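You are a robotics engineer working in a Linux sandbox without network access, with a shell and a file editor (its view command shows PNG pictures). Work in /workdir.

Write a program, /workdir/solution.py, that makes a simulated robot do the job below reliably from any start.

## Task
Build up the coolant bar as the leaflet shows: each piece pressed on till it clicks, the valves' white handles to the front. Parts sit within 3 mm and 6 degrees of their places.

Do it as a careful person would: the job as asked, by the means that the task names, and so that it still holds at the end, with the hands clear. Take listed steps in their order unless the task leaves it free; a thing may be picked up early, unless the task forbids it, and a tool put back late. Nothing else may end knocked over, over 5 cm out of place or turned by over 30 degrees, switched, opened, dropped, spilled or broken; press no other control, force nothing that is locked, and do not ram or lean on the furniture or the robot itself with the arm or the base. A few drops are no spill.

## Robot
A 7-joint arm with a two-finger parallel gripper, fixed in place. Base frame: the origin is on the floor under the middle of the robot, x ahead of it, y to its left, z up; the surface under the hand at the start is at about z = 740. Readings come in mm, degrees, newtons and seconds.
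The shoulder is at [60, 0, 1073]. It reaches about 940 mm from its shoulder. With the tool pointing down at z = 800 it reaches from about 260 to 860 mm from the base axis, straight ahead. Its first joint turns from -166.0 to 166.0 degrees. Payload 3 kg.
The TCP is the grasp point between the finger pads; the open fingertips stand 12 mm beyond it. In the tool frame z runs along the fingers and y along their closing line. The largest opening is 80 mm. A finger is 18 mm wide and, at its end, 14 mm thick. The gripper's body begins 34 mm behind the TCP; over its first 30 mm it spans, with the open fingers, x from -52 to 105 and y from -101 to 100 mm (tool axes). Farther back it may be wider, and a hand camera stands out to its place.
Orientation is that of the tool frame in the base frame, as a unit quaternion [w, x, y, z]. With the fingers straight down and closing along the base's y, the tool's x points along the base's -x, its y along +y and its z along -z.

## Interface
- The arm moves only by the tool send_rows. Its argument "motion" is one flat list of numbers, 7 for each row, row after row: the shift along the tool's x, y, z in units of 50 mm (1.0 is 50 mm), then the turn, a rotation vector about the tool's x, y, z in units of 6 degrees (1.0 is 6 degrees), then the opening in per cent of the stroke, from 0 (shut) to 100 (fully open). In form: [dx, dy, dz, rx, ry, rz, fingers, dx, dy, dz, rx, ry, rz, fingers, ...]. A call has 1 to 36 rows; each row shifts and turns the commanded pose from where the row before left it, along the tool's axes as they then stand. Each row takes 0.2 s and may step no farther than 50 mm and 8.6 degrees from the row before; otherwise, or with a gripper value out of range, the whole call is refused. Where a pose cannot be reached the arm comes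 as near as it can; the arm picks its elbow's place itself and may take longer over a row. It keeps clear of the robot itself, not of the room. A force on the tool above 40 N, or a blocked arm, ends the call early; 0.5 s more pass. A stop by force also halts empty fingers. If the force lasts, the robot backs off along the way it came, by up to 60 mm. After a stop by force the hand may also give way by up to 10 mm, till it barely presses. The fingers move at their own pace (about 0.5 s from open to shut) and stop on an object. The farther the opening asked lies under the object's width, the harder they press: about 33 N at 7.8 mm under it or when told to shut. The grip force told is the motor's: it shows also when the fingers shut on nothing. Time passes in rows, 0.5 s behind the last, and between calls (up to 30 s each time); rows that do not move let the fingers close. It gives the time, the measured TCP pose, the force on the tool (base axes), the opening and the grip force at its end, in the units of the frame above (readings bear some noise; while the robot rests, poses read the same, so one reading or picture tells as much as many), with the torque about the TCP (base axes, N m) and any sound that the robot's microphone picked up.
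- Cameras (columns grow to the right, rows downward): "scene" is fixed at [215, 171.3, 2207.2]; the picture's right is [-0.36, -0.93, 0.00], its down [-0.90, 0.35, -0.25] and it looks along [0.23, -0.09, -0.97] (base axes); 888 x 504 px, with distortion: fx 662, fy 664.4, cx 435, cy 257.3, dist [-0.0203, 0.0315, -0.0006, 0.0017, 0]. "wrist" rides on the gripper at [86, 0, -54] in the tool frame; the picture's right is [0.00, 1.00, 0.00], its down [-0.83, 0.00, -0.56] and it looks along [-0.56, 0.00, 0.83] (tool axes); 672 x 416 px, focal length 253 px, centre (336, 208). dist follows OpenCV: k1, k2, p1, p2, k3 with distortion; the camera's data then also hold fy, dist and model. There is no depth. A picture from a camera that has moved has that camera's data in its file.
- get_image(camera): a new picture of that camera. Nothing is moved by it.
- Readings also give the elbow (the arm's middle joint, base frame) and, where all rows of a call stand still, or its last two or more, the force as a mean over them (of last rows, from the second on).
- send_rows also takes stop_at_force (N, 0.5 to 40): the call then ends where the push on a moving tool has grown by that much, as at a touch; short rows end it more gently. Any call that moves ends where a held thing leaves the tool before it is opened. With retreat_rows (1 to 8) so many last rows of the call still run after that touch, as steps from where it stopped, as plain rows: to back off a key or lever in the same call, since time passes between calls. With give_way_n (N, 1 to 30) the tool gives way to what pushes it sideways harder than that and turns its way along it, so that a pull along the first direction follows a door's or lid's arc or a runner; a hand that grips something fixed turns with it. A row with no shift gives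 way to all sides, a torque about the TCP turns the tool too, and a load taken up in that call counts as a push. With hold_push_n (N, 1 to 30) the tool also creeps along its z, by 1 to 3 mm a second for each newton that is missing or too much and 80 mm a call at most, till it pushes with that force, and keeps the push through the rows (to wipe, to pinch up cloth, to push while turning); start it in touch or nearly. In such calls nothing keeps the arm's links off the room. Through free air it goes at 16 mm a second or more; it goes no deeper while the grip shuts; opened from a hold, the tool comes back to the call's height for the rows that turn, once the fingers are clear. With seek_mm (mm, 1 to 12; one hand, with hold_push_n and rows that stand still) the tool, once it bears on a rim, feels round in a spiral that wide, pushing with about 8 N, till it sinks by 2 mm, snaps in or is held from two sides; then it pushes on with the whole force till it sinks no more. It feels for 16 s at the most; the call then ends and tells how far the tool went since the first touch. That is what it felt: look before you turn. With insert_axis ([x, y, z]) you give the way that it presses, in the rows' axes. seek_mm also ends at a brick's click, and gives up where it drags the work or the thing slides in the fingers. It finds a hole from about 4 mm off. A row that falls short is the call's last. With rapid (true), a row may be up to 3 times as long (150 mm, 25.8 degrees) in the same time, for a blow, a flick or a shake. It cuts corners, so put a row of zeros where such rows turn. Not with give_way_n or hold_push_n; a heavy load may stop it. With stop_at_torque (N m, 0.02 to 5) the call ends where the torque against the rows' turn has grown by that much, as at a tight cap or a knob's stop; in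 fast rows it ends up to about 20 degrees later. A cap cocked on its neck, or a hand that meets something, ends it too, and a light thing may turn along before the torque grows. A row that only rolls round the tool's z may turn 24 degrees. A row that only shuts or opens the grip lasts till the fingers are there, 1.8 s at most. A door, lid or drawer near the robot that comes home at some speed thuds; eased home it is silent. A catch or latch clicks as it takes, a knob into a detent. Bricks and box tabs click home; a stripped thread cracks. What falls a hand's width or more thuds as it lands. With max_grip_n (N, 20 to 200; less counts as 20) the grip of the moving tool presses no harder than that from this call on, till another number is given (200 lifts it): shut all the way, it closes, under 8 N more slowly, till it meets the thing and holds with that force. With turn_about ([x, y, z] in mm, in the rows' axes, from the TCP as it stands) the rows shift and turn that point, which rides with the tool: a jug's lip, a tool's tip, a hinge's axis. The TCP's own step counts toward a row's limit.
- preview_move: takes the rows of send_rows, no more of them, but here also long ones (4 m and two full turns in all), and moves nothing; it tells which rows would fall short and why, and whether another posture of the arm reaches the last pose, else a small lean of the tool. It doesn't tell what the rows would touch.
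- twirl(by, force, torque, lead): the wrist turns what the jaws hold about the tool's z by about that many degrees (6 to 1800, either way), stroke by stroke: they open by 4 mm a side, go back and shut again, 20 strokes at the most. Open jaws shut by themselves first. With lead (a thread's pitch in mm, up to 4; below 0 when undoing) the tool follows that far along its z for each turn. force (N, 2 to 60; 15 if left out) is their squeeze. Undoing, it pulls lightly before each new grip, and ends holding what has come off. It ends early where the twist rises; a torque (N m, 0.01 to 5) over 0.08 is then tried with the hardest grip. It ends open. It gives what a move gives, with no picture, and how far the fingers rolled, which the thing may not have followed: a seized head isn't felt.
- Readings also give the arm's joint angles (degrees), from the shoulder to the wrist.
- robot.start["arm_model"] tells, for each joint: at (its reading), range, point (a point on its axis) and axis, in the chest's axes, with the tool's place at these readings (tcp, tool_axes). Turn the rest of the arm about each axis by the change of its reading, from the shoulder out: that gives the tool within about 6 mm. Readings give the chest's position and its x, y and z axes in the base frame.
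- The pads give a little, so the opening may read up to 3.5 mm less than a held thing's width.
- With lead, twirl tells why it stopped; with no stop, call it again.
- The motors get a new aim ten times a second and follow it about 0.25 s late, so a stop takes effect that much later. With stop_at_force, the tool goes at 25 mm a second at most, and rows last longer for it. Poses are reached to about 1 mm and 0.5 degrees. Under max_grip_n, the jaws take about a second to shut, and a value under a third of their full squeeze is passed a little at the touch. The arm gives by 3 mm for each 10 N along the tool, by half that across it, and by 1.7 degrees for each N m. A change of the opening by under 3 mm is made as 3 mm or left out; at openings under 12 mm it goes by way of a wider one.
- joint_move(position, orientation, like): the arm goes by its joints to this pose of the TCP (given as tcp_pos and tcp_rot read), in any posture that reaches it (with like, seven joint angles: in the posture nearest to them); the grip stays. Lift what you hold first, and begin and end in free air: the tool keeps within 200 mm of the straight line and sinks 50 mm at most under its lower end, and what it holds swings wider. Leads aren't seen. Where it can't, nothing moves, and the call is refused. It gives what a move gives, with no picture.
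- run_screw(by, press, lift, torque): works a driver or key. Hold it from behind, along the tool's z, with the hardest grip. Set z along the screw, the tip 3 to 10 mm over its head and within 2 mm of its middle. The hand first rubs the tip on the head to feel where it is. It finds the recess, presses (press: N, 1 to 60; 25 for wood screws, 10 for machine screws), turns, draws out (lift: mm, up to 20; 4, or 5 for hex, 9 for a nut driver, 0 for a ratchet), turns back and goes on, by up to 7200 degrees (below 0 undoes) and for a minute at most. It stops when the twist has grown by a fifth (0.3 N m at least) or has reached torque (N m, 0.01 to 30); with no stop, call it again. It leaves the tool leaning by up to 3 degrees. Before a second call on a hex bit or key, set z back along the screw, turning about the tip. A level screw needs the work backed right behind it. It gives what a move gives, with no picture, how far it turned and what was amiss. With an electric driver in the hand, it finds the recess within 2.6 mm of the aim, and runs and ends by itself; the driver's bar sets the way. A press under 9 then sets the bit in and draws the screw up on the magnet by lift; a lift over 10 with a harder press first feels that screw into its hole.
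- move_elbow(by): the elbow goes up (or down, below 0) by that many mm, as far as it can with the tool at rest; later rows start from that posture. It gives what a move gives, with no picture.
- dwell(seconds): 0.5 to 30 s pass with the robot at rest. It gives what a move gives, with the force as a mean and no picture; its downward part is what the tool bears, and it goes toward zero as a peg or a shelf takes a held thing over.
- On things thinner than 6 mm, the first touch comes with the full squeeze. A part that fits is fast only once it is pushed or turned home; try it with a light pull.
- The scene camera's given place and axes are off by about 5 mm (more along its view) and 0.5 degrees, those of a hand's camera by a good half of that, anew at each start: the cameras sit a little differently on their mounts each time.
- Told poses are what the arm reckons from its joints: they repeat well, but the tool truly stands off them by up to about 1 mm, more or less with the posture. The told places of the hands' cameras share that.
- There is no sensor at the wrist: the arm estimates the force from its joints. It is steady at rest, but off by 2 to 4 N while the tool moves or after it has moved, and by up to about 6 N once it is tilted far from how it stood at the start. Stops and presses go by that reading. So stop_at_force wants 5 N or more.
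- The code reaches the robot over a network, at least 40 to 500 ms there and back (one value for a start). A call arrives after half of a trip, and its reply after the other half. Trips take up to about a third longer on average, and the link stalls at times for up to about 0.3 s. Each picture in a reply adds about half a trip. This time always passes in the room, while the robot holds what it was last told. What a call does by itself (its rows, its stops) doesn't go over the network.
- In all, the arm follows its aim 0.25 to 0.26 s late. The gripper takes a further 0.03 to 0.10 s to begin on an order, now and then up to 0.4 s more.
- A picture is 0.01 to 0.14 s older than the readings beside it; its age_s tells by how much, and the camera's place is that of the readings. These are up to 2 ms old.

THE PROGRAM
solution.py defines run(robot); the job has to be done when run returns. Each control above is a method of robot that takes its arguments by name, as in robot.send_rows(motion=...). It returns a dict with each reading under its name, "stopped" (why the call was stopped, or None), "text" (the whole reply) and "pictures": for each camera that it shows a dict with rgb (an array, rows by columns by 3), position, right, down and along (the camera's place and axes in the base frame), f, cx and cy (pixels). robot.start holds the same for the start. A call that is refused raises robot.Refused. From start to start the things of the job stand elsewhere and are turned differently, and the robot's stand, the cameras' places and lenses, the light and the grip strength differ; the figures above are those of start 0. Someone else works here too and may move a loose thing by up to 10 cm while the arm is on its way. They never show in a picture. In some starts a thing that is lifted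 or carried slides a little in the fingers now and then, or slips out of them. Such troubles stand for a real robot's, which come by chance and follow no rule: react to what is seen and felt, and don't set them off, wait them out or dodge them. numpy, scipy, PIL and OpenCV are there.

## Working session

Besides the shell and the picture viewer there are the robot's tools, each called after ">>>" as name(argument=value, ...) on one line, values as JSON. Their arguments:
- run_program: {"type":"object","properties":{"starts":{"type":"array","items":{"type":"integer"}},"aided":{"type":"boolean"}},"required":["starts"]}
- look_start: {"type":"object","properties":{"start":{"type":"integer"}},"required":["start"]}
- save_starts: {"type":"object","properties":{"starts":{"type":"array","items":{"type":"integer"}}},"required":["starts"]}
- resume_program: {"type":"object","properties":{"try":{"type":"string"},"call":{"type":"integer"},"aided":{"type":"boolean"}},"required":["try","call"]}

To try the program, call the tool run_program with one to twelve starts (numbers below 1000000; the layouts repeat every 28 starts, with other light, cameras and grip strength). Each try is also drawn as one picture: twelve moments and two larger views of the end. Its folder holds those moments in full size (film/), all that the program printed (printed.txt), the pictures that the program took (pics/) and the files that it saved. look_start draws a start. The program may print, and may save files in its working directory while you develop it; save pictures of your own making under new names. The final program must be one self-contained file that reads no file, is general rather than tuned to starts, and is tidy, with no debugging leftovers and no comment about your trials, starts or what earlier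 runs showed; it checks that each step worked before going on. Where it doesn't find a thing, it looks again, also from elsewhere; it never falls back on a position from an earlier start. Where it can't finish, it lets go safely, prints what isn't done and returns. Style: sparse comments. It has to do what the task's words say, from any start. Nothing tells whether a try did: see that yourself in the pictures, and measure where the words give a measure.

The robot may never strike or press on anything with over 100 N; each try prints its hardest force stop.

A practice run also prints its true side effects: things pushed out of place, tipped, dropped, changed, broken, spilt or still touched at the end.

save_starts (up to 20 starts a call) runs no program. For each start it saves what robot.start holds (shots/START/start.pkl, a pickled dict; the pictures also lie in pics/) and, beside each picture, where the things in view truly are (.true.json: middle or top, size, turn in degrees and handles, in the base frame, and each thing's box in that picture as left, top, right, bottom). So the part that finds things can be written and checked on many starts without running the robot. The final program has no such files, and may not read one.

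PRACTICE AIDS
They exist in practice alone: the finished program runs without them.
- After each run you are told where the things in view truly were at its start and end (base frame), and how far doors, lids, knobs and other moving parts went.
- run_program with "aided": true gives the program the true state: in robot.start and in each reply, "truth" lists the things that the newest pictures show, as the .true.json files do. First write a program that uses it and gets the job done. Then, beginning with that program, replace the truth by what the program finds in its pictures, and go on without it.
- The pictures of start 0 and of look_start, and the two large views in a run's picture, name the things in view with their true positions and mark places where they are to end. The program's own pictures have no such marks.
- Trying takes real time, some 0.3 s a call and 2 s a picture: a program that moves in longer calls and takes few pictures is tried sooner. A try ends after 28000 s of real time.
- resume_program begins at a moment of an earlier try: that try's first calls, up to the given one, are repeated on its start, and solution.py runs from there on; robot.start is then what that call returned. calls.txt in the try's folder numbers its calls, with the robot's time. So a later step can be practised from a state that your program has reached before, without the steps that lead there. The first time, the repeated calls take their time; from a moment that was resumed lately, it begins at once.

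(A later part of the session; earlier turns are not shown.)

```bash
cd /workdir && sed -n 1,420p solution.py
```

```text
"""Builds up the coolant bar: cap, valves, pipes and nozzles, in the leaflet's order.

Lengths are in mm and angles in degrees. A pose is a 4 x 4 matrix in the base frame.
"""
import copy
import itertools
from dataclasses import dataclass

import cv2
import numpy as np
from scipy import ndimage
from scipy.spatial.transform import Rotation

BENCH = 740.0
EX, EY, EZ = np.eye(3)


class Trouble(Exception):
    """A step did not work out."""


class Refusal(Trouble):
    """The robot would not make a move."""


# ---------------------------------------------------------------- geometry

def unit(v):
    v = np.asarray(v, float)
    return v / np.maximum(np.linalg.norm(v, axis=-1, keepdims=True), 1e-12)


def turn(axis, degrees):
    angle = np.radians(np.asarray(degrees, float))
    return Rotation.from_rotvec(unit(axis) * angle[..., None]).as_matrix()


def pose(R=np.eye(3), p=(0, 0, 0)):
    R, p = np.asarray(R, float), np.asarray(p, float)
    T = np.zeros(np.broadcast_shapes(R.shape[:-2], p.shape[:-1]) + (4, 4))
    T[..., :3, :3], T[..., :3, 3], T[..., 3, 3] = R, p, 1
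    return T


def inverse(T):
    R = np.swapaxes(T[..., :3, :3], -1, -2)
    return pose(R, -(R @ T[..., :3, 3:])[..., 0])


def apply(T, points):
    points = np.asarray(points, float)
    if points.ndim == 1:
        return T[..., :3, :3] @ points + T[..., :3, 3]
    return points @ np.swapaxes(T[..., :3, :3], -1, -2) + T[..., None, :3, 3]


def shifted(T, by):
    return pose(T[..., :3, :3], T[..., :3, 3] + by)


def turned(T, R, about):
    return pose(R, about - R @ about) @ T


def twist(x):
    """Pose from a shift and a rotation vector in degrees."""
    return pose(Rotation.from_rotvec(x[3:], degrees=True).as_matrix(), x[:3])


def rotvec(R):
    return Rotation.from_matrix(R).as_rotvec(degrees=True)


def apart(A, B):
    """Distance and angle between two poses."""
    return np.linalg.norm(A[:3, 3] - B[:3, 3]), np.linalg.norm(rotvec(A[:3, :3].T @ B[:3, :3]))


def angle(a, b):
    return np.degrees(np.arccos(np.clip((unit(a) * unit(b)).sum(-1), -1, 1)))


def heading(v):
    return np.degrees(np.arctan2(v[..., 1], v[..., 0]))


def level(degrees):
    a = np.radians(np.asarray(degrees, float))
    return np.stack([np.cos(a), np.sin(a), 0 * a], -1)


def wrap(degrees):
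    return (degrees + 180) % 360 - 180


def swing(a, b):
    """The smallest rotation that takes direction a to direction b."""
    return turn(np.cross(a, b) + 1e-9 * EX, angle(a, b))


def line(A, B, mm, degrees=6):
    """Poses from A (left out) to B, in even steps."""
    shift, rot = apart(A, B)
    t = np.linspace(0, 1, int(max(1, np.ceil(shift / mm), np.ceil(rot / degrees))) + 1)[1:, None]
    steps = Rotation.from_rotvec(t * rotvec(A[:3, :3].T @ B[:3, :3]), degrees=True).as_matrix()
    return pose(A[:3, :3] @ steps, A[:3, 3] + t * (B[:3, 3] - A[:3, 3]))


def corners(x, y, z):
    return np.array(list(itertools.product(x, y, z)), float)


# ---------------------------------------------------------------- kinematics

SHOULDER = np.array([60.0, 0.0, 1073.0])
JOINT_LOW = np.array([-164.0, -99, -164, 6, -164, -33, -209])
JOINT_HIGH = np.array([164.0, 99, 164, 174, 164, 179, 119])
JOINT_SIGN = np.array([1, 1, 1, -1, 1, -1, 1])
JOINT_ZERO = np.array([0, 0, 0, 0, 0, 180, 45])
LINKS = [(0, 0, 0), (0, -90, 0), (0, 90, 316), (82.5, 90, 0), (-82.5, -90, 384), (0, 90, 0), (88, 90, 0)]
TOOL = pose(turn(EZ, 135), (0, 0, 207))


def link_frames(q):
    """Frames of the seven links, then of the tool, for joint readings q."""
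    theta = np.radians(np.asarray(q, float) * JOINT_SIGN + JOINT_ZERO)
    T, frames = pose(p=SHOULDER), []
    for i, (a, alpha, d) in enumerate(LINKS):
        c, s = np.cos(theta[..., i]), np.sin(theta[..., i])
        ca, sa = np.cos(np.radians(alpha)), np.sin(np.radians(alpha))
        step = np.zeros(c.shape + (4, 4))
        step[..., 0, 0], step[..., 0, 1] = c, -s
        step[..., 1, 0], step[..., 1, 1], step[..., 1, 2] = s * ca, c * ca, -sa
        step[..., 2, 0], step[..., 2, 1], step[..., 2, 2] = s * sa, c * sa, ca
        step[..., :, 3] = a, -sa * d, ca * d, 1
        T = T @ step
        frames.append(T)
    return frames + [T @ TOOL]


def tool_pose(q):
    return link_frames(q)[-1]


def joint_room(q):
    return np.minimum(q - JOINT_LOW, JOINT_HIGH - q).min(-1)


def postures(T):
    """Joint readings that reach tool pose T, sampled along the last joint."""
    T7 = T @ inverse(TOOL)
    q7 = np.radians(np.tile(np.arange(-160, 161, 2.0), 2))
    branch = np.repeat([1, -1], len(q7) // 2)
    x6 = np.cos(q7)[:, None] * T7[:3, 0] - np.sin(q7)[:, None] * T7[:3, 1]
    y6 = -T7[:3, 2]
    back = SHOULDER - (T7[:3, 3] - 88 * x6)
    upper, fore = np.hypot(316, 82.5), np.hypot(384, 82.5)
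    with np.errstate(invalid="ignore"):
        q4 = np.arccos((upper ** 2 + fore ** 2 - (back ** 2).sum(1)) / (2 * upper * fore))
        q4 += np.arctan2(384, 82.5) + np.arctan2(316, 82.5) - 2 * np.pi
        across = 82.5 - 82.5 * np.cos(q4) - 316 * np.sin(q4)
        along = 82.5 * np.sin(q4) - 316 * np.cos(q4) - 384
        bx, by = (back * x6).sum(1), back @ y6
        q6 = np.arctan2(bx, by) + branch * np.arccos(along / np.hypot(bx, by))
    z5 = np.sin(q6)[:, None] * x6 + np.cos(q6)[:, None] * y6
    x5 = np.cos(q6)[:, None] * x6 - np.sin(q6)[:, None] * y6
    y5 = np.cross(z5, x5)
    q5 = np.arctan2(-(back * y5).sum(1) / across, (back * x5).sum(1) / across)
    x4 = np.cos(q5)[:, None] * x5 - np.sin(q5)[:, None] * y5
    x3 = np.cos(q4)[:, None] * x4 - np.sin(q4)[:, None] * z5
    z3 = np.sin(q4)[:, None] * x4 + np.cos(q4)[:, None] * z5
    y3 = np.cross(z3, x3)
    found = []
    for s in (1, -1):
        q1, q2 = np.arctan2(s * z3[:, 1], s * z3[:, 0]), s * np.arccos(np.clip(z3[:, 2], -1, 1))
        q3 = np.arctan2(s * y3[:, 2], -s * x3[:, 2])
        found.append((np.degrees(np.c_[q1, q2, q3, q4, q5, q6, q7]) - JOINT_ZERO) * JOINT_SIGN)
    q = np.concatenate(found)
    q[:, 5] = wrap(q[:, 5])
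    q = q[np.isfinite(q).all(1)]
    return q[joint_room(q) > 0]


def jacobian(frames):
    axes = np.stack([F[..., :3, 2] for F in frames[:7]], -2) * JOINT_SIGN[:, None]
    arms = frames[-1][..., None, :3, 3] - np.stack([F[..., :3, 3] for F in frames[:7]], -2)
    return np.swapaxes(np.concatenate([np.cross(axes, arms) / 300, axes], -1), -1, -2)


def stretch(tools):
    """Least distance from the shoulder to the wrist, for each tool pose."""
    x, y, z = np.moveaxis(apply(TOOL @ inverse(tools), SHOULDER), -1, 0)
    return np.hypot(np.hypot(x, y) - 88, z)


def strides(a, b):
    """Postures from a (left out) to b, close enough for the robot to keep to the line between them."""
    return np.linspace(a, b, int(np.ceil((np.abs(b - a) / (45, 40, 45, 45, 60, 60, 75)).max())) + 1)[1:]


def arched(a, b, rise):
    """Postures from a (left out) to b that lead the tool round the robot in an arch."""
    t = np.linspace(0, 1, max(len(strides(a, b)), 2) + 2)[1:-1, None]
    ends = tool_pose(np.array([a, b]))[:, :3, 3]
    polar = np.c_[heading(ends), np.hypot(*ends[:, :2].T), ends[:, 2]]
    bearing, radius, height = (polar[0] + t * (polar[1] - polar[0])).T
    places = level(bearing) * radius[:, None] + (height[:, None] + rise * np.sin(np.pi * t) ** 0.3) * EZ
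    Q = a + t * (b - a)
    for _ in range(12):
        frames = link_frames(Q)
        J, miss = jacobian(frames)[:, :3], (places - frames[-1][:, :3, 3])[..., None] / 300
        step = J.swapaxes(1, 2) @ np.linalg.solve(J @ J.swapaxes(1, 2) + 0.2 * np.eye(3), miss)
        Q = np.clip(Q + np.degrees(step[..., 0]), JOINT_LOW + 5, JOINT_HIGH - (5, 5, 5, 20, 5, 5, 5))
    return [*Q, b]


def follow(q, path):
    """Joint readings along a path of tool poses, or None where the arm would fall short."""
    track = []
    for T in path:
        before = q
        for _ in range(8):
            frames = link_frames(q)
            tool = frames[-1]
            miss = np.r_[(T - tool)[:3, 3] / 300, np.radians(rotvec(T[:3, :3] @ tool[:3, :3].T))]
            if np.abs(miss).max() < 1e-3:
                break
            J = jacobian(frames)
            q = q + np.degrees(J.T @ np.linalg.solve(J @ J.T + 2e-4 * np.eye(6), miss))
        else:
            return None
        if joint_room(q) < 3 or q[3] < 36 or np.abs(q - before).max() > 25:
            return None
        track.append(q)
    return np.array(track)


# ---------------------------------------------------------------- shapes

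UNSEEN, OTHER, WOOD, WHITE, BLACK, RED, GREEN, YELLOW, BLUE = range(9)


def lathe(*rings, sides=24):
    """Corners of a turned solid, from (height, radius) pairs."""
    return np.concatenate([level(np.arange(sides) * 360 / sides) * r + z * EZ for z, r in rings])


def block(x, y, *z):
    return corners((-x, x), (-y, y), z)


def blade(foot, tip, count=4):
    """Slices of a tapered blade, from its (half width, half thickness, height) at both ends."""
    sections = [block(*section) for section in np.linspace(foot, tip, count + 1)]
    return [np.r_[a, b] for a, b in zip(sections, sections[1:])]


class Shape:
    """Convex pieces, each a colour with its corners. Boxes and cylinders round them serve for clearances."""

    def __init__(self, pieces):
        self.pieces = pieces
        self.colour = pieces[0][0]
        self.colours = np.array([colour for colour, _ in pieces])
        self.points = np.concatenate([V for _, V in pieces])
        ends = np.cumsum([len(V) for _, V in pieces])
        self.slices = [slice(a, b) for a, b in zip([0, *ends], ends)]
        low, high = (np.array([f(V, 0) for _, V in pieces]) for f in (np.min, np.max))
        self.centres, self.halves = (low + high) / 2, (high - low) / 2
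        self.radii = self.halves[:, 0] * [len(V) > 16 for _, V in pieces]
        self.length = high[:, 2].max()
        self.middle = EZ * self.length / 2
        self.span = np.linalg.norm(self.points - self.middle, axis=1).max()

    def distances(self, points):
        """Signed distance of each point from each piece."""
        d = np.abs(points[..., None, :] - self.centres) - self.halves
        x, y, z = d[..., 0] + self.radii, d[..., 1] + self.radii, d[..., 2]
        side = np.hypot(np.maximum(x, 0), np.maximum(y, 0)) + np.minimum(np.maximum(x, y), 0) - self.radii
        return np.hypot(np.maximum(side, 0), np.maximum(z, 0)) + np.minimum(np.maximum(side, z), 0)


class Body:
    def __init__(self, shape, T):
        self.shape, self.T = shape, T

    @property
    def middle(self):
        return apply(self.T, self.shape.middle)

    def distance(self, points):
        return self.shape.distances(apply(inverse(self.T), points)).min(-1)


# A part's origin is the mouth of its socket, and its z runs up the axis. A valve's handle is at -y.
SOCKET = lathe((0, 11.8), (2, 12.3), (5, 12.55), (8.5, 12.65), (12, 11.8), (15.7, 7.5))
BALL = lathe(*[(z, np.sqrt(9.3 ** 2 - z ** 2)) for z in (-7, -4.5, -2, 0, 2, 4.5, 6.6)])
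SEAT, PERCH, PITCH = 5.2, 7.0, 21.5


def pipe(links):
    rises = [EZ * PITCH * i for i in range(links + 1)]
    pieces = [V + rise for rise in rises[:-1] for V in (SOCKET, lathe((15, 7.1), (22, 7.1)))]
    return Shape([(BLACK, V) for V in pieces + [BALL + rises[-1] + EZ * SEAT]])


def valve(colour):
    body = [SOCKET, lathe((8, 11.2), (38, 11.2), (39, 10.6)), lathe((36, 7.1), (44, 7.1)), BALL + EZ * (44.8 + SEAT)]
    stem = apply(pose(turn(EX, 90), 27.6 * EZ), lathe((10.5, 5), (16.5, 5), sides=8))
    handle = [corners((-3.1, 3.1), (-28.4, -16.5), (16.5, 38.8)), stem]
    return Shape([(colour, V) for V in body] + [(WHITE, V) for V in handle])


def nozzle(*pieces):
    return Shape([(BLUE, V) for V in (SOCKET * (1.025, 1.025, 1),) + pieces])


PARTS = {
    "cap": Shape([(BLACK, SOCKET), (BLACK, lathe((10, 10.1), (22.7, 10.1), (23.7, 9)))]),
    "red valve": valve(RED), "green valve": valve(GREEN), "yellow valve": valve(YELLOW),
    "long pipe": pipe(6), "medium pipe": pipe(4), "short pipe": pipe(2),
    "jet": nozzle(*[lathe((z, 12.5 - z / 5), (z + 6, 11.3 - z / 5)) for z in range(14, 50, 6)]),
    "fan": nozzle(*blade((9.1, 4, 14), (21.6, 3.5, 42.5)), block(21.7, 3.5, 42.5, 46)),
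    "rose": nozzle(lathe((14, 7.1), (23.1, 10.8)), lathe((23.1, 10.8), (29.4, 16.7), (37.8, 16.7))),
}

# The bar's origin is on the bench under its middle; x runs to the right and y to the back.
PORTS = {RED: -97.5, BLACK: -32.5, GREEN: 32.5, YELLOW: 97.5}
PORT_HEIGHT = 50.5
NUT = lathe((39.8, 15), (45.5, 15), sides=6) @ turn(EZ, 30)
BAR = Shape([(OTHER, block(125, 20, 0, 40)), (OTHER, block(148, 12.5, 0, 8)),
             (OTHER, corners((-11, 11), (20, 46), (9, 31)))]
            + [(colour, NUT + EX * x) for colour, x in PORTS.items()]
            + [(BLACK, V + EX * x) for x in PORTS.values()
               for V in (BALL + EZ * (PORT_HEIGHT + SEAT), lathe((46, 7.1), (50, 7.1)))])


def board(half, columns):
    pegs = [lathe((12, 8), (23, 8)) + (x, y, 0) for x in columns for y in (-40, 40)]
    return Shape([(WHITE, V) for V in [block(half, 74.8, 0, 12)] + pegs])


BOARDS = {"pipe board": board(99.8, (-65, 0, 65)), "valve board": board(69.8, (-38, 38))}

CAMERA = pose(np.array([[0, 1, 0], [-0.8267, 0, -0.5627], [-0.5627, 0, 0.8267]]).T, (86, 0, -54))


def fingers(width):
    """Convex pieces of both fingers, in the tool's frame."""
    tip = corners((-9, 9), (0, 14), (-6, 12.5))
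    shank = np.r_[corners((-9, 9), (4, 17), (-4,)), corners((-10.5, 10.5), (12, 27), (-24, -36))]
    root = corners((-10.5, 10.5), (0, 27), (-25, -36))
    return [(V + EY * width / 2) * (1, side, 1) for side in (1, -1) for V in (tip, shank, root)]


# ---------------------------------------------------------------- pictures

def chroma(rgb):
    logs = np.log(cv2.GaussianBlur(rgb.astype(np.float32), (0, 0), 0.8) + 3)
    return logs[..., 0] - logs[..., 1], logs[..., 1] - logs[..., 2], logs.mean(-1)


def paint(canvas, outlines, value=1):
    for uv in outlines:
        corners16 = np.round(np.clip(uv, -2000, 3000) * 16).astype(np.int32)
        cv2.fillConvexPoly(canvas, cv2.convexHull(corners16), value, shift=4)
    return canvas


def grown(mask, radius):
    disc = cv2.getStructuringElement(cv2.MORPH_ELLIPSE, (2 * radius + 1,) * 2)
    return cv2.dilate(mask.astype(np.uint8), disc) > 0


def sample(image, uv, smooth=True):
    uv = np.clip(uv, -9, 9999).astype(np.float32)
    return cv2.remap(image, uv, None, cv2.INTER_LINEAR if smooth else cv2.INTER_NEAREST)


class Lens:
    """What is learned about the hand camera: its colour cast and how it sits on its mount."""

    def __init__(self, rgb):
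        a, b, light = chroma(rgb)
        wood = (a > 0.05) & (b > 0.1)
        self.light = np.median(light[wood])
        grey = (light > self.light) & (a < 0.02) & (np.abs(b) < 0.09)
        self.cast = (np.median(a[grey]), np.median(b[grey])) if grey.sum() > 500 else (-0.13, -0.02)
        self.error = np.zeros(6)

    def classify(self, rgb):
        a, b, light = chroma(rgb)
        a, b = a - self.cast[0], b - self.cast[1]
        wood = (a > 0.16) & (b > 0.12) & (a < 0.55) & (b < 0.45)
        light -= np.median(light[wood]) if wood.mean() > 0.1 else self.light
        grey = (a > -0.3) & (np.abs(b - a) < 0.3) & (a + b < np.interp(light, (-1.2, -0.8, -0.2), (0.75, 0.35, 0.26)))
        black = grey & (light < -0.27)
        glints = ~grown(~grown(black, 3), 3) & grey & (light < 0.15)
        blue, sheen = (b < -0.28) & (a < -0.12) & (a + b < -0.58), (b < -0.1) & (b - a < -0.08)
        tests = {RED: (a > 0.5) & (a - b > 0.42), GREEN: (a < -0.14) & (b > 0.14) & (b - a > 0.42),
                 YELLOW: (b > 0.4) & (b - a > 0.32), BLUE: ndimage.binary_dilation(blue, iterations=40, mask=sheen),
                 BLACK: black | glints, WHITE: grey, WOOD: (a > 0.08) & (b > 0.05) & (a + b < 0.9)}
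        return np.select(list(tests.values()), list(tests), OTHER).astype(np.uint8)


class View:
    """A picture of the hand camera."""

    def __init__(self, picture, width, lens):
        self.lens, self.width, self.shift = lens, width, np.zeros(3)
        axes = np.array([picture[key] for key in ("right", "down", "along")]).T
        self.told = pose(Rotation.from_matrix(axes).as_matrix(), picture["position"])
        self.f, self.centre = picture["f"], np.array([picture["cx"], picture["cy"]]) - 0.5
        self.rgb = cv2.GaussianBlur(picture["rgb"].astype(np.float32), (0, 0), 0.6)
        self.colours = lens.classify(picture["rgb"])
        self.update()
        self.mask_hand()

    @property
    def tool(self):
```

>>> run_program(starts=[18,19,20,21,22,23,24,25,26,27], aided=false)

```text
start 18: the program ran to its end; ended at 1354 s after 790 calls; force stops 0; side effects: none; picture: runs/024_start18/film.png
truly, at the start (base frame, mm): blanking cap middle [421.0, 646.0, 752.0], turned 31.0 degrees; red valve middle [308.0, 751.0, 781.0], turned -63.0 degrees; green valve middle [183.0, 563.0, 750.0], turned -93.0 degrees; yellow valve middle [343.0, 682.0, 781.0], turned -51.0 degrees; long jointed pipe middle [751.0, 279.0, 823.0], turned -40.0 degrees; short jointed pipe middle [541.0, 321.0, 753.0], turned -71.0 degrees; medium jointed pipe middle [662.0, 395.0, 753.0], turned -170.0 degrees; jet nozzle middle [779.0, 335.0, 749.0], turned 168.0 degrees; fan nozzle middle [591.0, 418.0, 750.0], turned 151.0 degrees; rose nozzle middle [717.0, 195.0, 771.0], turned 131.0 degrees
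truly, at the end (base frame, mm): blanking cap middle [433.0, 479.0, 803.0], turned -84.0 degrees; red valve middle [382.0, 519.0, 819.0], turned -44.0 degrees; green valve middle [473.0, 427.0, 819.0], turned -44.0 degrees; yellow valve middle [519.0, 381.0, 819.0], turned -46.0 degrees; long jointed pipe middle [388.0, 525.0, 906.0], turned -84.0 degrees; short jointed pipe middle [479.0, 433.0, 863.0], turned -46.0 degrees; medium jointed pipe middle [525.0, 387.0, 885.0], turned -74.0 degrees; jet nozzle middle [388.0, 525.0, 989.0], turned 0.0 degrees; fan nozzle middle [479.0, 433.0, 902.0], turned 134.0 degrees; rose nozzle middle [525.0, 386.0, 940.0], turned 49.0 degrees
Trying again: something has been moved.
The coolant bar is built.

start 19: the program ran to its end; ended at 978 s after 694 calls; force stops 0; side effects: none; picture: runs/024_start19/film.png
truly, at the start (base frame, mm): blanking cap middle [209.0, 541.0, 752.0], turned -170.0 degrees; red valve middle [241.0, 756.0, 781.0], turned -32.0 degrees; green valve middle [164.0, 611.0, 750.0], turned 46.0 degrees; yellow valve middle [307.0, 715.0, 781.0], turned -20.0 degrees; long jointed pipe middle [682.0, 315.0, 823.0], turned -45.0 degrees; short jointed pipe middle [557.0, 397.0, 753.0], turned 70.0 degrees; medium jointed pipe middle [543.0, 483.0, 753.0], turned -5.0 degrees; jet nozzle middle [616.0, 404.0, 749.0], turned -70.0 degrees; fan nozzle middle [495.0, 306.0, 750.0], turned 161.0 degrees; rose nozzle middle [707.0, 148.0, 759.0], turned 141.0 degrees
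truly, at the end (base frame, mm): blanking cap middle [398.0, 514.0, 803.0], turned 74.0 degrees; red valve middle [346.0, 555.0, 819.0], turned -44.0 degrees; green valve middle [438.0, 463.0, 819.0], turned -45.0 degrees; yellow valve middle [484.0, 417.0, 819.0], turned -44.0 degrees; long jointed pipe middle [352.0, 560.0, 906.0], turned -174.0 degrees; short jointed pipe middle [443.0, 468.0, 863.0], turned -139.0 degrees; medium jointed pipe middle [490.0, 422.0, 885.0], turned -75.0 degrees; jet nozzle middle [353.0, 560.0, 989.0], turned -30.0 degrees; fan nozzle middle [443.0, 468.0, 901.0], turned 132.0 degrees; rose nozzle middle [490.0, 422.0, 940.0], turned 121.0 degrees
The coolant bar is built.

start 20: the program ran to its end; ended at 1449 s after 959 calls; force stops 0; side effects: none; picture: runs/024_start20/film.png
truly, at the start (base frame, mm): blanking cap middle [445.0, 632.0, 752.0], turned 128.0 degrees; red valve middle [274.0, 632.0, 761.0], turned 104.0 degrees; green valve middle [299.0, 479.0, 761.0], turned -162.0 degrees; yellow valve middle [353.0, 569.0, 781.0], turned -4.0 degrees; long jointed pipe middle [810.0, 161.0, 823.0], turned -47.0 degrees; short jointed pipe middle [659.0, 199.0, 753.0], turned -102.0 degrees; medium jointed pipe middle [676.0, 394.0, 753.0], turned -2.0 degrees; jet nozzle middle [629.0, 170.0, 749.0], turned 73.0 degrees; fan nozzle middle [767.0, 235.0, 764.0], turned -69.0 degrees; rose nozzle middle [858.0, 264.0, 759.0], turned 71.0 degrees; valve board middle [306.0, 549.0, 751.0], turned -16.0 degrees; leaflet middle [748.0, 557.0, 873.0], turned -48.0 degrees
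truly, at the end (base frame, mm): blanking cap middle [539.0, 373.0, 803.0], turned -47.0 degrees; red valve middle [487.0, 413.0, 819.0], turned -46.0 degrees; green valve middle [579.0, 321.0, 819.0], turned -46.0 degrees; yellow valve middle [625.0, 276.0, 819.0], turned -48.0 degrees; long jointed pipe middle [493.0, 419.0, 906.0], turned 160.0 degrees; short jointed pipe middle [585.0, 327.0, 864.0], turned 62.0 degrees; medium jointed pipe middle [631.0, 281.0, 885.0], turned -78.0 degrees; jet nozzle middle [492.0, 419.0, 990.0], turned 173.0 degrees; fan nozzle middle [584.0, 327.0, 902.0], turned 135.0 degrees; rose nozzle middle [631.0, 281.0, 941.0], turned 69.0 degrees; pipe board middle [780.0, 133.0, 751.0], turned -47.0 degrees
Trying again: the grip missed the red valve.
Trying again: the red valve did not click.
The coolant bar is built.

start 21: the program ran to its end; ended at 1522 s after 824 calls; force stops 0; side effects: none; picture: runs/024_start21/film.png
truly, at the start (base frame, mm): blanking cap middle [448.0, 610.0, 752.0], turned 119.0 degrees; red valve middle [282.0, 720.0, 781.0], turned -52.0 degrees; green valve middle [220.0, 561.0, 750.0], turned 81.0 degrees; yellow valve middle [320.0, 658.0, 765.0], turned -166.0 degrees; long jointed pipe middle [753.0, 315.0, 823.0], turned -45.0 degrees; short jointed pipe middle [548.0, 285.0, 753.0], turned -7.0 degrees; medium jointed pipe middle [662.0, 434.0, 753.0], turned -175.0 degrees; jet nozzle middle [877.0, 240.0, 749.0], turned -75.0 degrees; fan nozzle middle [619.0, 378.0, 750.0], turned -47.0 degrees; rose nozzle middle [586.0, 224.0, 759.0], turned 26.0 degrees; pipe board middle [725.0, 286.0, 751.0], turned -45.0 degrees
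truly, at the end (base frame, mm): blanking cap middle [468.0, 514.0, 803.0], turned 60.0 degrees; red valve middle [417.0, 554.0, 819.0], turned -43.0 degrees; green valve middle [509.0, 463.0, 820.0], turned -44.0 degrees; yellow valve middle [555.0, 417.0, 819.0], turned -45.0 degrees; long jointed pipe middle [423.0, 560.0, 906.0], turned 119.0 degrees; short jointed pipe middle [514.0, 468.0, 864.0], turned -61.0 degrees; medium jointed pipe middle [561.0, 423.0, 885.0], turned -166.0 degrees; jet nozzle middle [423.0, 560.0, 990.0], turned 18.0 degrees; fan nozzle middle [514.0, 468.0, 902.0], turned 134.0 degrees; rose nozzle middle [560.0, 423.0, 940.0], turned 112.0 degrees
Trying again: a move was stopped: the held thing left the tool; the commanded pose is now the measured one.
Trying again: a move was stopped: stopped in row 6: the held thing left the tool; the commanded pose is now the measured one.
The coolant bar is built.

start 22: the program ran to its end; ended at 1278 s after 886 calls; force stops 0; side effects: none; picture: runs/024_start22/film.png
truly, at the start (base frame, mm): blanking cap middle [532.0, 626.0, 752.0], turned 56.0 degrees; red valve middle [298.0, 727.0, 781.0], turned -34.0 degrees; green valve middle [315.0, 619.0, 781.0], turned -46.0 degrees; yellow valve middle [362.0, 683.0, 781.0], turned -22.0 degrees; long jointed pipe middle [836.0, 273.0, 823.0], turned -47.0 degrees; short jointed pipe middle [735.0, 98.0, 753.0], turned 99.0 degrees; medium jointed pipe middle [716.0, 386.0, 753.0], turned -52.0 degrees; jet nozzle middle [578.0, 503.0, 749.0], turned -174.0 degrees; fan nozzle middle [658.0, 360.0, 750.0], turned 14.0 degrees; rose nozzle middle [709.0, 207.0, 759.0], turned -163.0 degrees
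truly, at the end (base frame, mm): blanking cap middle [504.0, 479.0, 803.0], turned 120.0 degrees; red valve middle [452.0, 519.0, 819.0], turned -45.0 degrees; green valve middle [544.0, 428.0, 820.0], turned -46.0 degrees; yellow valve middle [590.0, 382.0, 819.0], turned -47.0 degrees; long jointed pipe middle [458.0, 524.0, 906.0], turned 94.0 degrees; short jointed pipe middle [551.0, 433.0, 864.0], turned -31.0 degrees; medium jointed pipe middle [595.0, 387.0, 885.0], turned -43.0 degrees; jet nozzle middle [459.0, 524.0, 990.0], turned -93.0 degrees; fan nozzle middle [551.0, 433.0, 902.0], turned 135.0 degrees; rose nozzle middle [596.0, 386.0, 941.0], turned -98.0 degrees
Trying again: a move was stopped: the held thing left the tool; the commanded pose is now the measured one.
The coolant bar is built.

start 23: the program ran to its end; ended at 1260 s after 905 calls; force stops 0; side effects: none; picture: runs/024_start23/film.png
truly, at the start (base frame, mm): blanking cap middle [396.0, 577.0, 752.0], turned 19.0 degrees; red valve middle [359.0, 784.0, 781.0], turned -38.0 degrees; green valve middle [368.0, 676.0, 781.0], turned -50.0 degrees; yellow valve middle [420.0, 737.0, 781.0], turned -26.0 degrees; long jointed pipe middle [788.0, 350.0, 823.0], turned -45.0 degrees; short jointed pipe middle [696.0, 419.0, 758.0], turned 115.0 degrees; medium jointed pipe middle [741.0, 164.0, 753.0], turned -18.0 degrees; jet nozzle middle [707.0, 328.0, 761.0], turned 134.0 degrees; fan nozzle middle [566.0, 371.0, 750.0], turned -170.0 degrees; rose nozzle middle [724.0, 468.0, 759.0], turned 98.0 degrees; pipe board middle [760.0, 322.0, 751.0], turned -45.0 degrees
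truly, at the end (base frame, mm): blanking cap middle [504.0, 550.0, 803.0], turned 79.0 degrees; red valve middle [452.0, 590.0, 819.0], turned -46.0 degrees; green valve middle [544.0, 498.0, 819.0], turned -47.0 degrees; yellow valve middle [590.0, 452.0, 819.0], turned -46.0 degrees; long jointed pipe middle [458.0, 596.0, 906.0], turned 78.0 degrees; short jointed pipe middle [549.0, 503.0, 863.0], turned -135.0 degrees; medium jointed pipe middle [596.0, 458.0, 885.0], turned -60.0 degrees; jet nozzle middle [458.0, 596.0, 989.0], turned -104.0 degrees; fan nozzle middle [549.0, 503.0, 901.0], turned 134.0 degrees; rose nozzle middle [596.0, 458.0, 940.0], turned -177.0 degrees
Trying again: something has been moved.
Trying again: the rose did not click.
The coolant bar is built.

start 24: the program ran to its end; ended at 3072 s after 1893 calls; force stops 0; side effects: none; picture: runs/024_start24/film.png
truly, at the start (base frame, mm): blanking cap middle [294.0, 574.0, 752.0], turned -115.0 degrees; red valve middle [394.0, 755.0, 781.0], turned -43.0 degrees; green valve middle [337.0, 517.0, 750.0], turned 31.0 degrees; yellow valve middle [451.0, 703.0, 781.0], turned -31.0 degrees; long jointed pipe middle [817.0, 203.0, 823.0], turned -65.0 degrees; short jointed pipe middle [869.0, 306.0, 753.0], turned -43.0 degrees; medium jointed pipe middle [705.0, 399.0, 753.0], turned -91.0 degrees; jet nozzle middle [506.0, 326.0, 749.0], turned -133.0 degrees; fan nozzle middle [762.0, 37.0, 750.0], turned -102.0 degrees; rose nozzle middle [707.0, 253.0, 771.0], turned -103.0 degrees; valve board middle [400.0, 706.0, 751.0], turned -43.0 degrees
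truly, at the end (base frame, mm): blanking cap middle [539.0, 444.0, 803.0], turned 58.0 degrees; red valve middle [488.0, 484.0, 820.0], turned -45.0 degrees; green valve middle [580.0, 392.0, 820.0], turned -43.0 degrees; yellow valve middle [615.0, 338.0, 815.0], turned -53.0 degrees; long jointed pipe middle [493.0, 489.0, 907.0], turned 65.0 degrees; short jointed pipe middle [894.0, 356.0, 753.0], turned 76.0 degrees; medium jointed pipe middle [593.0, 316.0, 873.0], turned 132.0 degrees; jet nozzle middle [506.0, 326.0, 749.0], turned -133.0 degrees; fan nozzle middle [762.0, 37.0, 750.0], turned -102.0 degrees; rose nozzle middle [707.0, 253.0, 771.0], turned -103.0 degrees
Trying again: a move was stopped: stopped in row 6: the held thing left the tool; the commanded pose is now the measured one.
Trying again: the short pipe can't be reached.
Trying again: the short pipe can't be reached.
Trying again: the short pipe can't be reached.
Trying again: the short pipe can't be reached.
Trying again: the short pipe can't be reached.
Trying again: the short pipe can't be reached.
Trying again: the short pipe can't be reached.
Trying again: the short pipe can't be reached.
Trying again: the short pipe can't be reached.
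Trying again: the short pipe can't be reached.
Trying again: the short pipe can't be reached.
Trying again: the green valve is not on its ball.
Trying again: the yellow valve is not on its ball.
Trying again: the yellow valve is not on its ball.
Not done: the yellow valve is not on, the medium pipe is not on, the short pipe is not on, the jet is not on, the fan is not on, the rose is not on, the yellow valve's stack is unchecked.

start 25: the program ran to its end; ended at 1475 s after 943 calls; force stops 0; side effects: none; picture: runs/024_start25/film.png
truly, at the start (base frame, mm): blanking cap middle [610.0, 466.0, 752.0], turned -62.0 degrees; red valve middle [348.0, 602.0, 781.0], turned -54.0 degrees; green valve middle [298.0, 434.0, 750.0], turned -8.0 degrees; yellow valve middle [394.0, 540.0, 781.0], turned -42.0 degrees; long jointed pipe middle [762.0, 181.0, 823.0], turned -43.0 degrees; short jointed pipe middle [715.0, 198.0, 765.0], turned -14.0 degrees; medium jointed pipe middle [512.0, 383.0, 753.0], turned -73.0 degrees; jet nozzle middle [768.0, -6.0, 749.0], turned -74.0 degrees; fan nozzle middle [561.0, 493.0, 750.0], turned -30.0 degrees; rose nozzle middle [578.0, 279.0, 759.0], turned 119.0 degrees
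truly, at the end (base frame, mm): blanking cap middle [539.0, 444.0, 803.0], turned -19.0 degrees; red valve middle [488.0, 484.0, 820.0], turned -44.0 degrees; green valve middle [579.0, 392.0, 819.0], turned -46.0 degrees; yellow valve middle [626.0, 346.0, 819.0], turned -44.0 degrees; long jointed pipe middle [493.0, 490.0, 907.0], turned 133.0 degrees; short jointed pipe middle [585.0, 398.0, 863.0], turned -71.0 degrees; medium jointed pipe middle [632.0, 352.0, 885.0], turned -64.0 degrees; jet nozzle middle [494.0, 490.0, 989.0], turned -50.0 degrees; fan nozzle middle [585.0, 398.0, 901.0], turned -44.0 degrees; rose nozzle middle [632.0, 352.0, 941.0], turned -159.0 degrees; pipe board middle [734.0, 151.0, 751.0], turned -43.0 degrees; valve board middle [344.0, 553.0, 751.0], turned -54.0 degrees
Trying again: a move was stopped: stopped in row 6: the held thing left the tool; the commanded pose is now the measured one.
Trying again: a move was stopped: the held thing left the tool; the commanded pose is now the measured one.
The coolant bar is built.

start 26: the program ran to its end; ended at 1318 s after 911 calls; force stops 0; side effects: none; picture: runs/024_start26/film.png
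truly, at the start (base frame, mm): blanking cap middle [345.0, 776.0, 752.0], turned 69.0 degrees; red valve middle [230.0, 664.0, 765.0], turned -79.0 degrees; green valve middle [297.0, 585.0, 761.0], turned 14.0 degrees; yellow valve middle [324.0, 643.0, 766.0], turned -26.0 degrees; long jointed pipe middle [717.0, 307.0, 823.0], turned -37.0 degrees; short jointed pipe middle [552.0, 487.0, 753.0], turned -71.0 degrees; medium jointed pipe middle [742.0, 242.0, 765.0], turned -78.0 degrees; jet nozzle middle [781.0, 136.0, 749.0], turned -101.0 degrees; fan nozzle middle [556.0, 223.0, 750.0], turned -135.0 degrees; rose nozzle middle [479.0, 325.0, 759.0], turned 13.0 degrees
truly, at the end (base frame, mm): blanking cap middle [433.0, 479.0, 803.0], turned 129.0 degrees; red valve middle [382.0, 519.0, 819.0], turned -43.0 degrees; green valve middle [473.0, 427.0, 820.0], turned -44.0 degrees; yellow valve middle [519.0, 382.0, 819.0], turned -47.0 degrees; long jointed pipe middle [387.0, 525.0, 906.0], turned 34.0 degrees; short jointed pipe middle [479.0, 433.0, 863.0], turned -142.0 degrees; medium jointed pipe middle [525.0, 387.0, 885.0], turned -44.0 degrees; jet nozzle middle [387.0, 525.0, 989.0], turned -68.0 degrees; fan nozzle middle [479.0, 433.0, 902.0], turned 135.0 degrees; rose nozzle middle [525.0, 387.0, 940.0], turned 129.0 degrees
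The coolant bar is built.

start 27: the program ran to its end; ended at 1479 s after 888 calls; force stops 0; side effects: none; picture: runs/024_start27/film.png
truly, at the start (base frame, mm): blanking cap middle [376.0, 423.0, 752.0], turned -127.0 degrees; red valve middle [320.0, 588.0, 781.0], turned -65.0 degrees; green valve middle [238.0, 489.0, 758.0], turned -176.0 degrees; yellow valve middle [353.0, 518.0, 781.0], turned -53.0 degrees; long jointed pipe middle [866.0, 222.0, 823.0], turned -53.0 degrees; short jointed pipe middle [724.0, 355.0, 753.0], turned -143.0 degrees; medium jointed pipe middle [494.0, 477.0, 753.0], turned 133.0 degrees; jet nozzle middle [642.0, 396.0, 749.0], turned 172.0 degrees; fan nozzle middle [567.0, 476.0, 750.0], turned 162.0 degrees; rose nozzle middle [737.0, 49.0, 759.0], turned -149.0 degrees
truly, at the end (base frame, mm): blanking cap middle [504.0, 408.0, 803.0], turned -138.0 degrees; red valve middle [452.0, 448.0, 819.0], turned -43.0 degrees; green valve middle [544.0, 357.0, 819.0], turned -46.0 degrees; yellow valve middle [590.0, 311.0, 819.0], turned -45.0 degrees; long jointed pipe middle [458.0, 454.0, 906.0], turned 102.0 degrees; short jointed pipe middle [550.0, 362.0, 863.0], turned -73.0 degrees; medium jointed pipe middle [596.0, 316.0, 885.0], turned 15.0 degrees; jet nozzle middle [459.0, 454.0, 989.0], turned -8.0 degrees; fan nozzle middle [549.0, 362.0, 902.0], turned 135.0 degrees; rose nozzle middle [595.0, 315.0, 941.0], turned 23.0 degrees
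The coolant bar is built.
```

View /workdir/runs/024_start24/film.png

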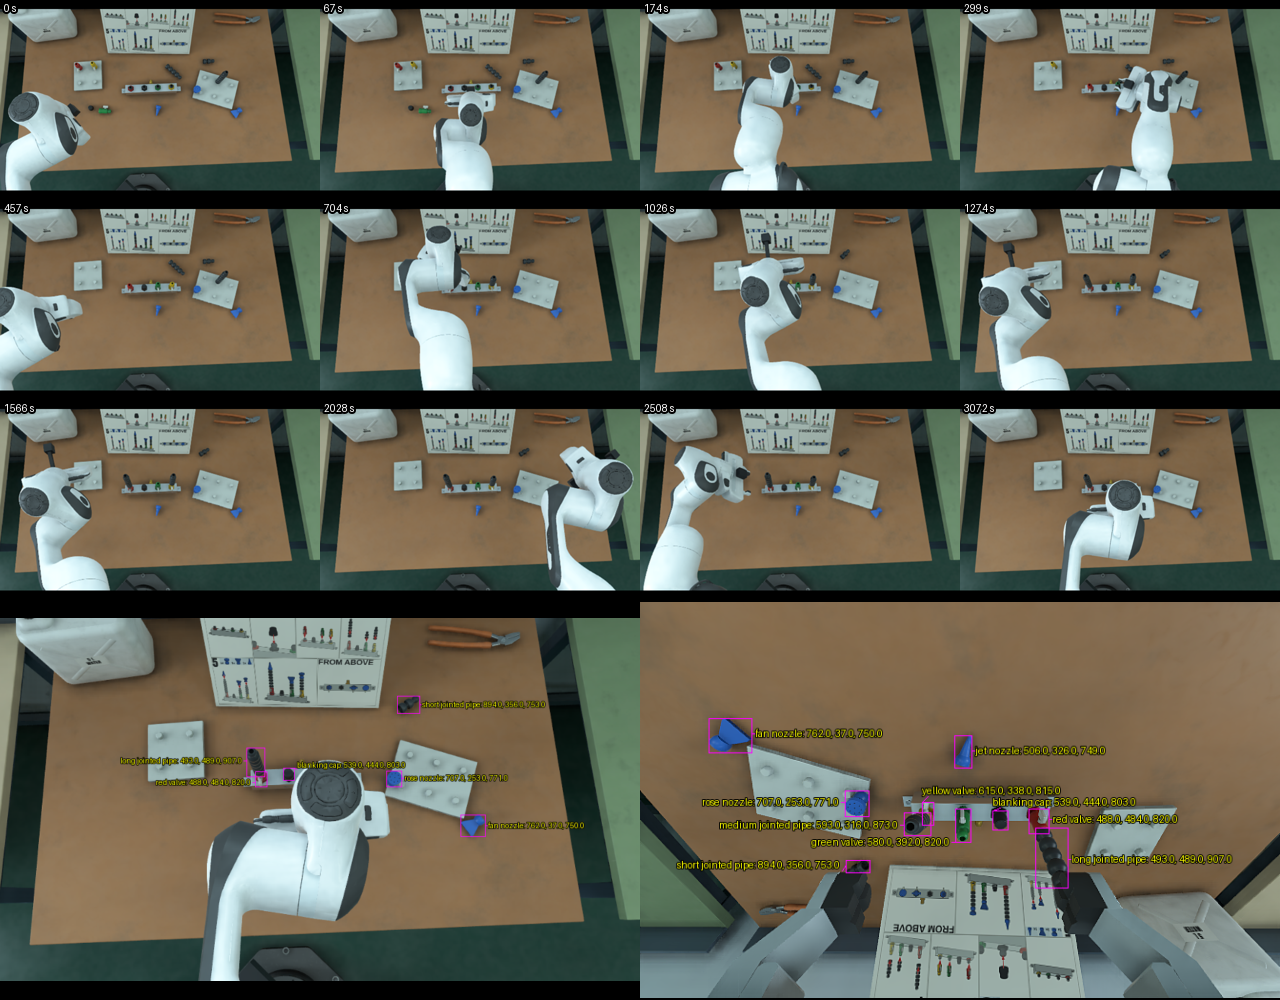

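```bash
cd /workdir && cp solution.py dev/solution_024.py && ls runs/024_start24 && cat runs/024_start24/printed.txt | head -40 && head -5 runs/024_start24/calls.txt && cat dev/final.py && cat dev/lg.sh && cat dev/hook.py
```

```text
calls.txt
film
film.png
pics
printed.txt
solution.py
Trying again: a move was stopped: stopped in row 6: the held thing left the tool; the commanded pose is now the measured one.
Trying again: the short pipe can't be reached.
Trying again: the short pipe can't be reached.
Trying again: the short pipe can't be reached.
Trying again: the short pipe can't be reached.
Trying again: the short pipe can't be reached.
Trying again: the short pipe can't be reached.
Trying again: the short pipe can't be reached.
Trying again: the short pipe can't be reached.
Trying again: the short pipe can't be reached.
Trying again: the short pipe can't be reached.
Trying again: the short pipe can't be reached.
Trying again: the green valve is not on its ball.
Trying again: the yellow valve is not on its ball.
Trying again: the yellow valve is not on its ball.
Not done: the yellow valve is not on, the medium pipe is not on, the short pipe is not on, the jet is not on, the fan is not on, the rose is not on, the yellow valve's stack is unchecked.
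1 2.4 s joint_move
2 3.5 s dwell
3 3.6 s get_image
4 5.1 s joint_move
5 6.3 s dwell
import glob,pickle,sys,numpy as np
for r in sorted(glob.glob(f'/workdir/runs/{sys.argv[1]}')):
    T={}
    for f in sorted(glob.glob(r+'/v*.pkl'))[-8:]: T.update(pickle.load(open(f,'rb'))['truth'])
    print(r[-11:],{k.split()[0]:(int(t['centre'][2]),t['tilt']) for k,t in T.items() if any(s in k for s in('nozzle','pipe','valve','cap')) and 'board' not in k and (t['tilt']>1 or 'jet' in k)})
#!/bin/bash
# lg.sh run start [-v]
f=/workdir/runs/$1_start$2/log.txt
grep -v '^  *File\|^    [a-z~^ ]*[~^]\|Traceback\|^    [a-z]\|^$' $f | if [ "$3" = -v ]; then cat; else grep -v 'send_rows stopped None \[\]'; fi | sed 's/  */ /g; s/\[ /[/g; s/ \]/]/g; s/; the commanded pose is now the measured one//'


# DEV HOOK
import pickle as _pk, time as _tm, traceback as _tb, os as _os
np.set_printoptions(precision=1, suppress=True, linewidth=200)
_TN = {'cap': 'blanking cap', 'jet': 'jet nozzle', 'fan': 'fan nozzle', 'rose': 'rose nozzle', **{f'{c} pipe': f'{c} jointed pipe' for c in ('long', 'short', 'medium')}}
class _D: log = None; truth = {}; t = 0; n = 0; depth = 0; calls = 0; job = None
def _log(*a): print(f'{_D.t:6.0f} c{_D.calls}', ' ' * _D.depth, *a, file=_D.log, flush=True)
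class _Proxy:
    def __init__(s, r): s._r = r; s.start = r.start; s.Refused = r.Refused
    def __getattr__(s, k):
        f = getattr(s._r, k)
        def g(**a):
            try: o = f(**a)
            except s.Refused as e: _log(k, 'REFUSED', e, _D.job.arm.q, np.array(a.get('like', 0)), _D.job.arm.T[:3, 3], np.array(a.get('position', 0))); raise
            _D.calls += 1; _D.t = o.get('time', _D.t)
            if k == 'get_image':
                _D.truth = {t['name']: t for t in o.get('truth', [])}; _D.n += 1; j = _D.job
                p = dict(o['pictures']['wrist']); p['rgb'] = cv2.imencode('.png', p['rgb'], [cv2.IMWRITE_PNG_COMPRESSION, 1])[1]
                _pk.dump(dict(pic=p, truth=_D.truth, width=j.arm.width, q=j.arm.q, things={n: b.T for n, b in j.things.items()}, mounted=set(j.mounted),
                              load=j.load and vars(j.load), lens=j.lens and vars(j.lens)), open(f'v{_D.n:03d}.pkl', 'wb'))
            else:
                h = [l for l in o['text'].splitlines() if l.startswith('heard')]
                if o.get('stopped') or h or _D.verbose: _log(k, 'stopped', o.get('stopped'), h, np.array(o['tcp_pos']) - _D.ref, o['force'], o['width'])
            return o
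        return g
_D.verbose = False; _D.ref = np.zeros(3)
def _vs(name, T):
    t = _D.truth.get(_TN.get(name, name))
    if t is None: return ''
    P = PARTS[name].points; e = apply(T, (P.min(0) + P.max(0)) / 2) - t['centre']
    return f'err {e} tilt {angle(T[:3, 2], EZ):.1f}/{t["tilt"]}' + (f' yaw {wrap(heading(T[:3, 0]) - t["yaw"]):.0f}' if keyed(name) and t['tilt'] < 30 else '')
def _stk(j, port):
    B = inverse(j.things['bar'].T); out = []
    for n in j.stack(port):
        T = B @ j.things[n].T; top = apply(T, EZ * (PARTS[n].length - 6.6)) - (PORTS[port], 0, 0); t = _D.truth.get(_TN.get(n, n))
        out.append(f'{n[:3]} top{top[:2]} lean{np.degrees(T[:2, 2])}' + (f' yaw{heading(T[:3, 0]):.0f}' if keyed(n) else '') + f' r{j.rise(n):.1f} m{j.misfit(n):.1f} ' + _vs(n, j.things[n].T))
    return ' | '.join(out)
def _wrap(cls, name, before=None, after=None):
    f = getattr(cls, name, None)
    if f is None: return
    def g(s, *a, **k):
        if before: _log(name, before(s, *a, **k))
        _D.depth += bool(before); t0 = _tm.process_time()
        try: r = f(s, *a, **k)
        except Trouble as e:
            if before: _log(name, 'TROUBLE', e)
            raise
        finally: _D.depth -= bool(before)
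        _D.cpu = _tm.process_time() - t0
        if after: _log(name + ' ->', after(s, r, *a, **k))
        return r
    setattr(cls, name, g)
def _pl(s, p, name, *a, **k):
    if p is None: return f'{name} None {_D.cpu:.0f}s'
    return f'{name} c{p.cost:.1f}({p.start.cost:.1f},{p.end.cost:.1f}) lean{np.degrees(np.arctan2(p.grip[2, 0], -p.grip[2, 2])):.0f} z{p.grip[2, 3]:.0f} w{p.width:.0f}/{p.opening:.0f} tilt{angle(p.start.T[:3, 2], -EZ):.0f} {_D.cpu:.0f}s'
def _pr(s, home): _D.verbose = True; _D.ref = home[:3, 3]; return f'tilt {angle(home[:3, 2], -EZ):.0f} dir {home[:2, 2]} q {s.q.round().astype(int)} idle {s.force}'
def _pe(s, r, home): _D.verbose = False; _D.ref = np.zeros(3); return f'{r} rot {rotvec(s.T[:3, :3] @ home[:3, :3].T)}'
def _ih(s, g, v):
    g, sh = g
    d = inverse(g) @ s.load.grip
    return f'v{_D.n} sh{sh:.2f} moved {d[:3, 3]} {rotvec(d[:3, :3])} ' + _vs(s.load.name, v.tool @ inverse(g))
_wrap(Planner, 'plan', after=_pl); _wrap(Arm, 'press', _pr, _pe)
for _n in ('take', 'trim', 'relocate', 'true_up', 'push'): _wrap(Job, _n, lambda s, n, *a, **k: n)
for _n in ('mount', 'park', 'first_survey', 'recover', 'loosen', 'withdraw'): _wrap(Job, _n, lambda s, *a: ' '.join(map(str, a)))
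_wrap(Job, 'survey', lambda s, *a: '', lambda s, r, *a: f'v{_D.n} eye {s.lens.error * (1, 1, 1, 100, 100, 100)} missing {[n for n in PARTS if n not in s.things]} {_D.cpu:.0f}s')
_wrap(Job, 'watch', after=lambda s, r, n, *a: f'v{_D.n} ' + _vs(n, s.things[n].T))
_wrap(Job, 'close_on', after=lambda s, r, *a: f'w {s.arm.width} F {s.arm.force}')
_wrap(Job, 'in_hand', after=_ih); _wrap(Job, 'anchor', after=lambda s, r, *a: r)
_wrap(Job, 'fit_stack', after=lambda s, r, names, views, lift=0.3, **k: f'v{_D.n} n{len(views)} sh{(np.array(r) * 100).astype(int)} shift{views[-1].shift} ' + (_stk(s, PORT_OF[names[0]]) if lift > 1 or len(views) == 1 else ''))
_wrap(Arm, 'touch', after=lambda s, r: f'{r} F {s.force}'); _wrap(Planner, 'shove', after=lambda s, p, n, top: p and f'top {top} open {p.opening} {p.start.T[:3, 3]} to {p.end.T[:3, 3]} tilt {angle(p.start.T[:3, 2], -EZ):.0f} {_D.cpu:.0f}s')
_init = Job.__init__
def _ini(s, r): _D.job = s; _init(s, r)
Job.__init__ = _ini
_run = run
def run(robot):
    _D.log = open('log.txt', 'w')
    try: _run(_Proxy(robot))
    except Exception: _log(_tb.format_exc()); print(_tb.format_exc()[-500:])
    j = _D.job; _log('END', sorted(j.mounted)); print('t', _D.t, 'mounted', len(j.mounted))
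    _pk.dump(dict(heaps=j.scene.heaps, bench=j.scene.bench, g0=j.scene.grid[0, 0], things={n: b.T for n, b in j.things.items()}), open('scene.pkl', 'wb'))
```

```bash
cd /workdir && ls runs/024_start24/pics | wc -l; ls runs/024_start24/pics | tail -5; ls runs/024_start24/film; grep -v -E "^[0-9]+ [0-9.]+ s (joint_move|dwell|get_image|send_rows|preview_move)$" runs/024_start24/calls.txt | head -40; cat runs/024_start24/pics/010_wrist.json
```

```text
738
987_wrist.png
993_wrist.json
993_wrist.png
997_wrist.json
997_wrist.png
00_0s.png
01_67s.png
02_174s.png
03_299s.png
04_457s.png
05_704s.png
06_1026s.png
07_1274s.png
08_1566s.png
09_2028s.png
10_2508s.png
11_3072s.png
{"position": [166.3, 443.1, 1130.4], "right": [-0.8601, 0.5101, 0.0015], "down": [0.4232, 0.712, 0.5603], "along": [0.2847, 0.4826, -0.8283], "f": 253.1, "cx": 336.0, "cy": 208.0, "age_s": 0.027}
```

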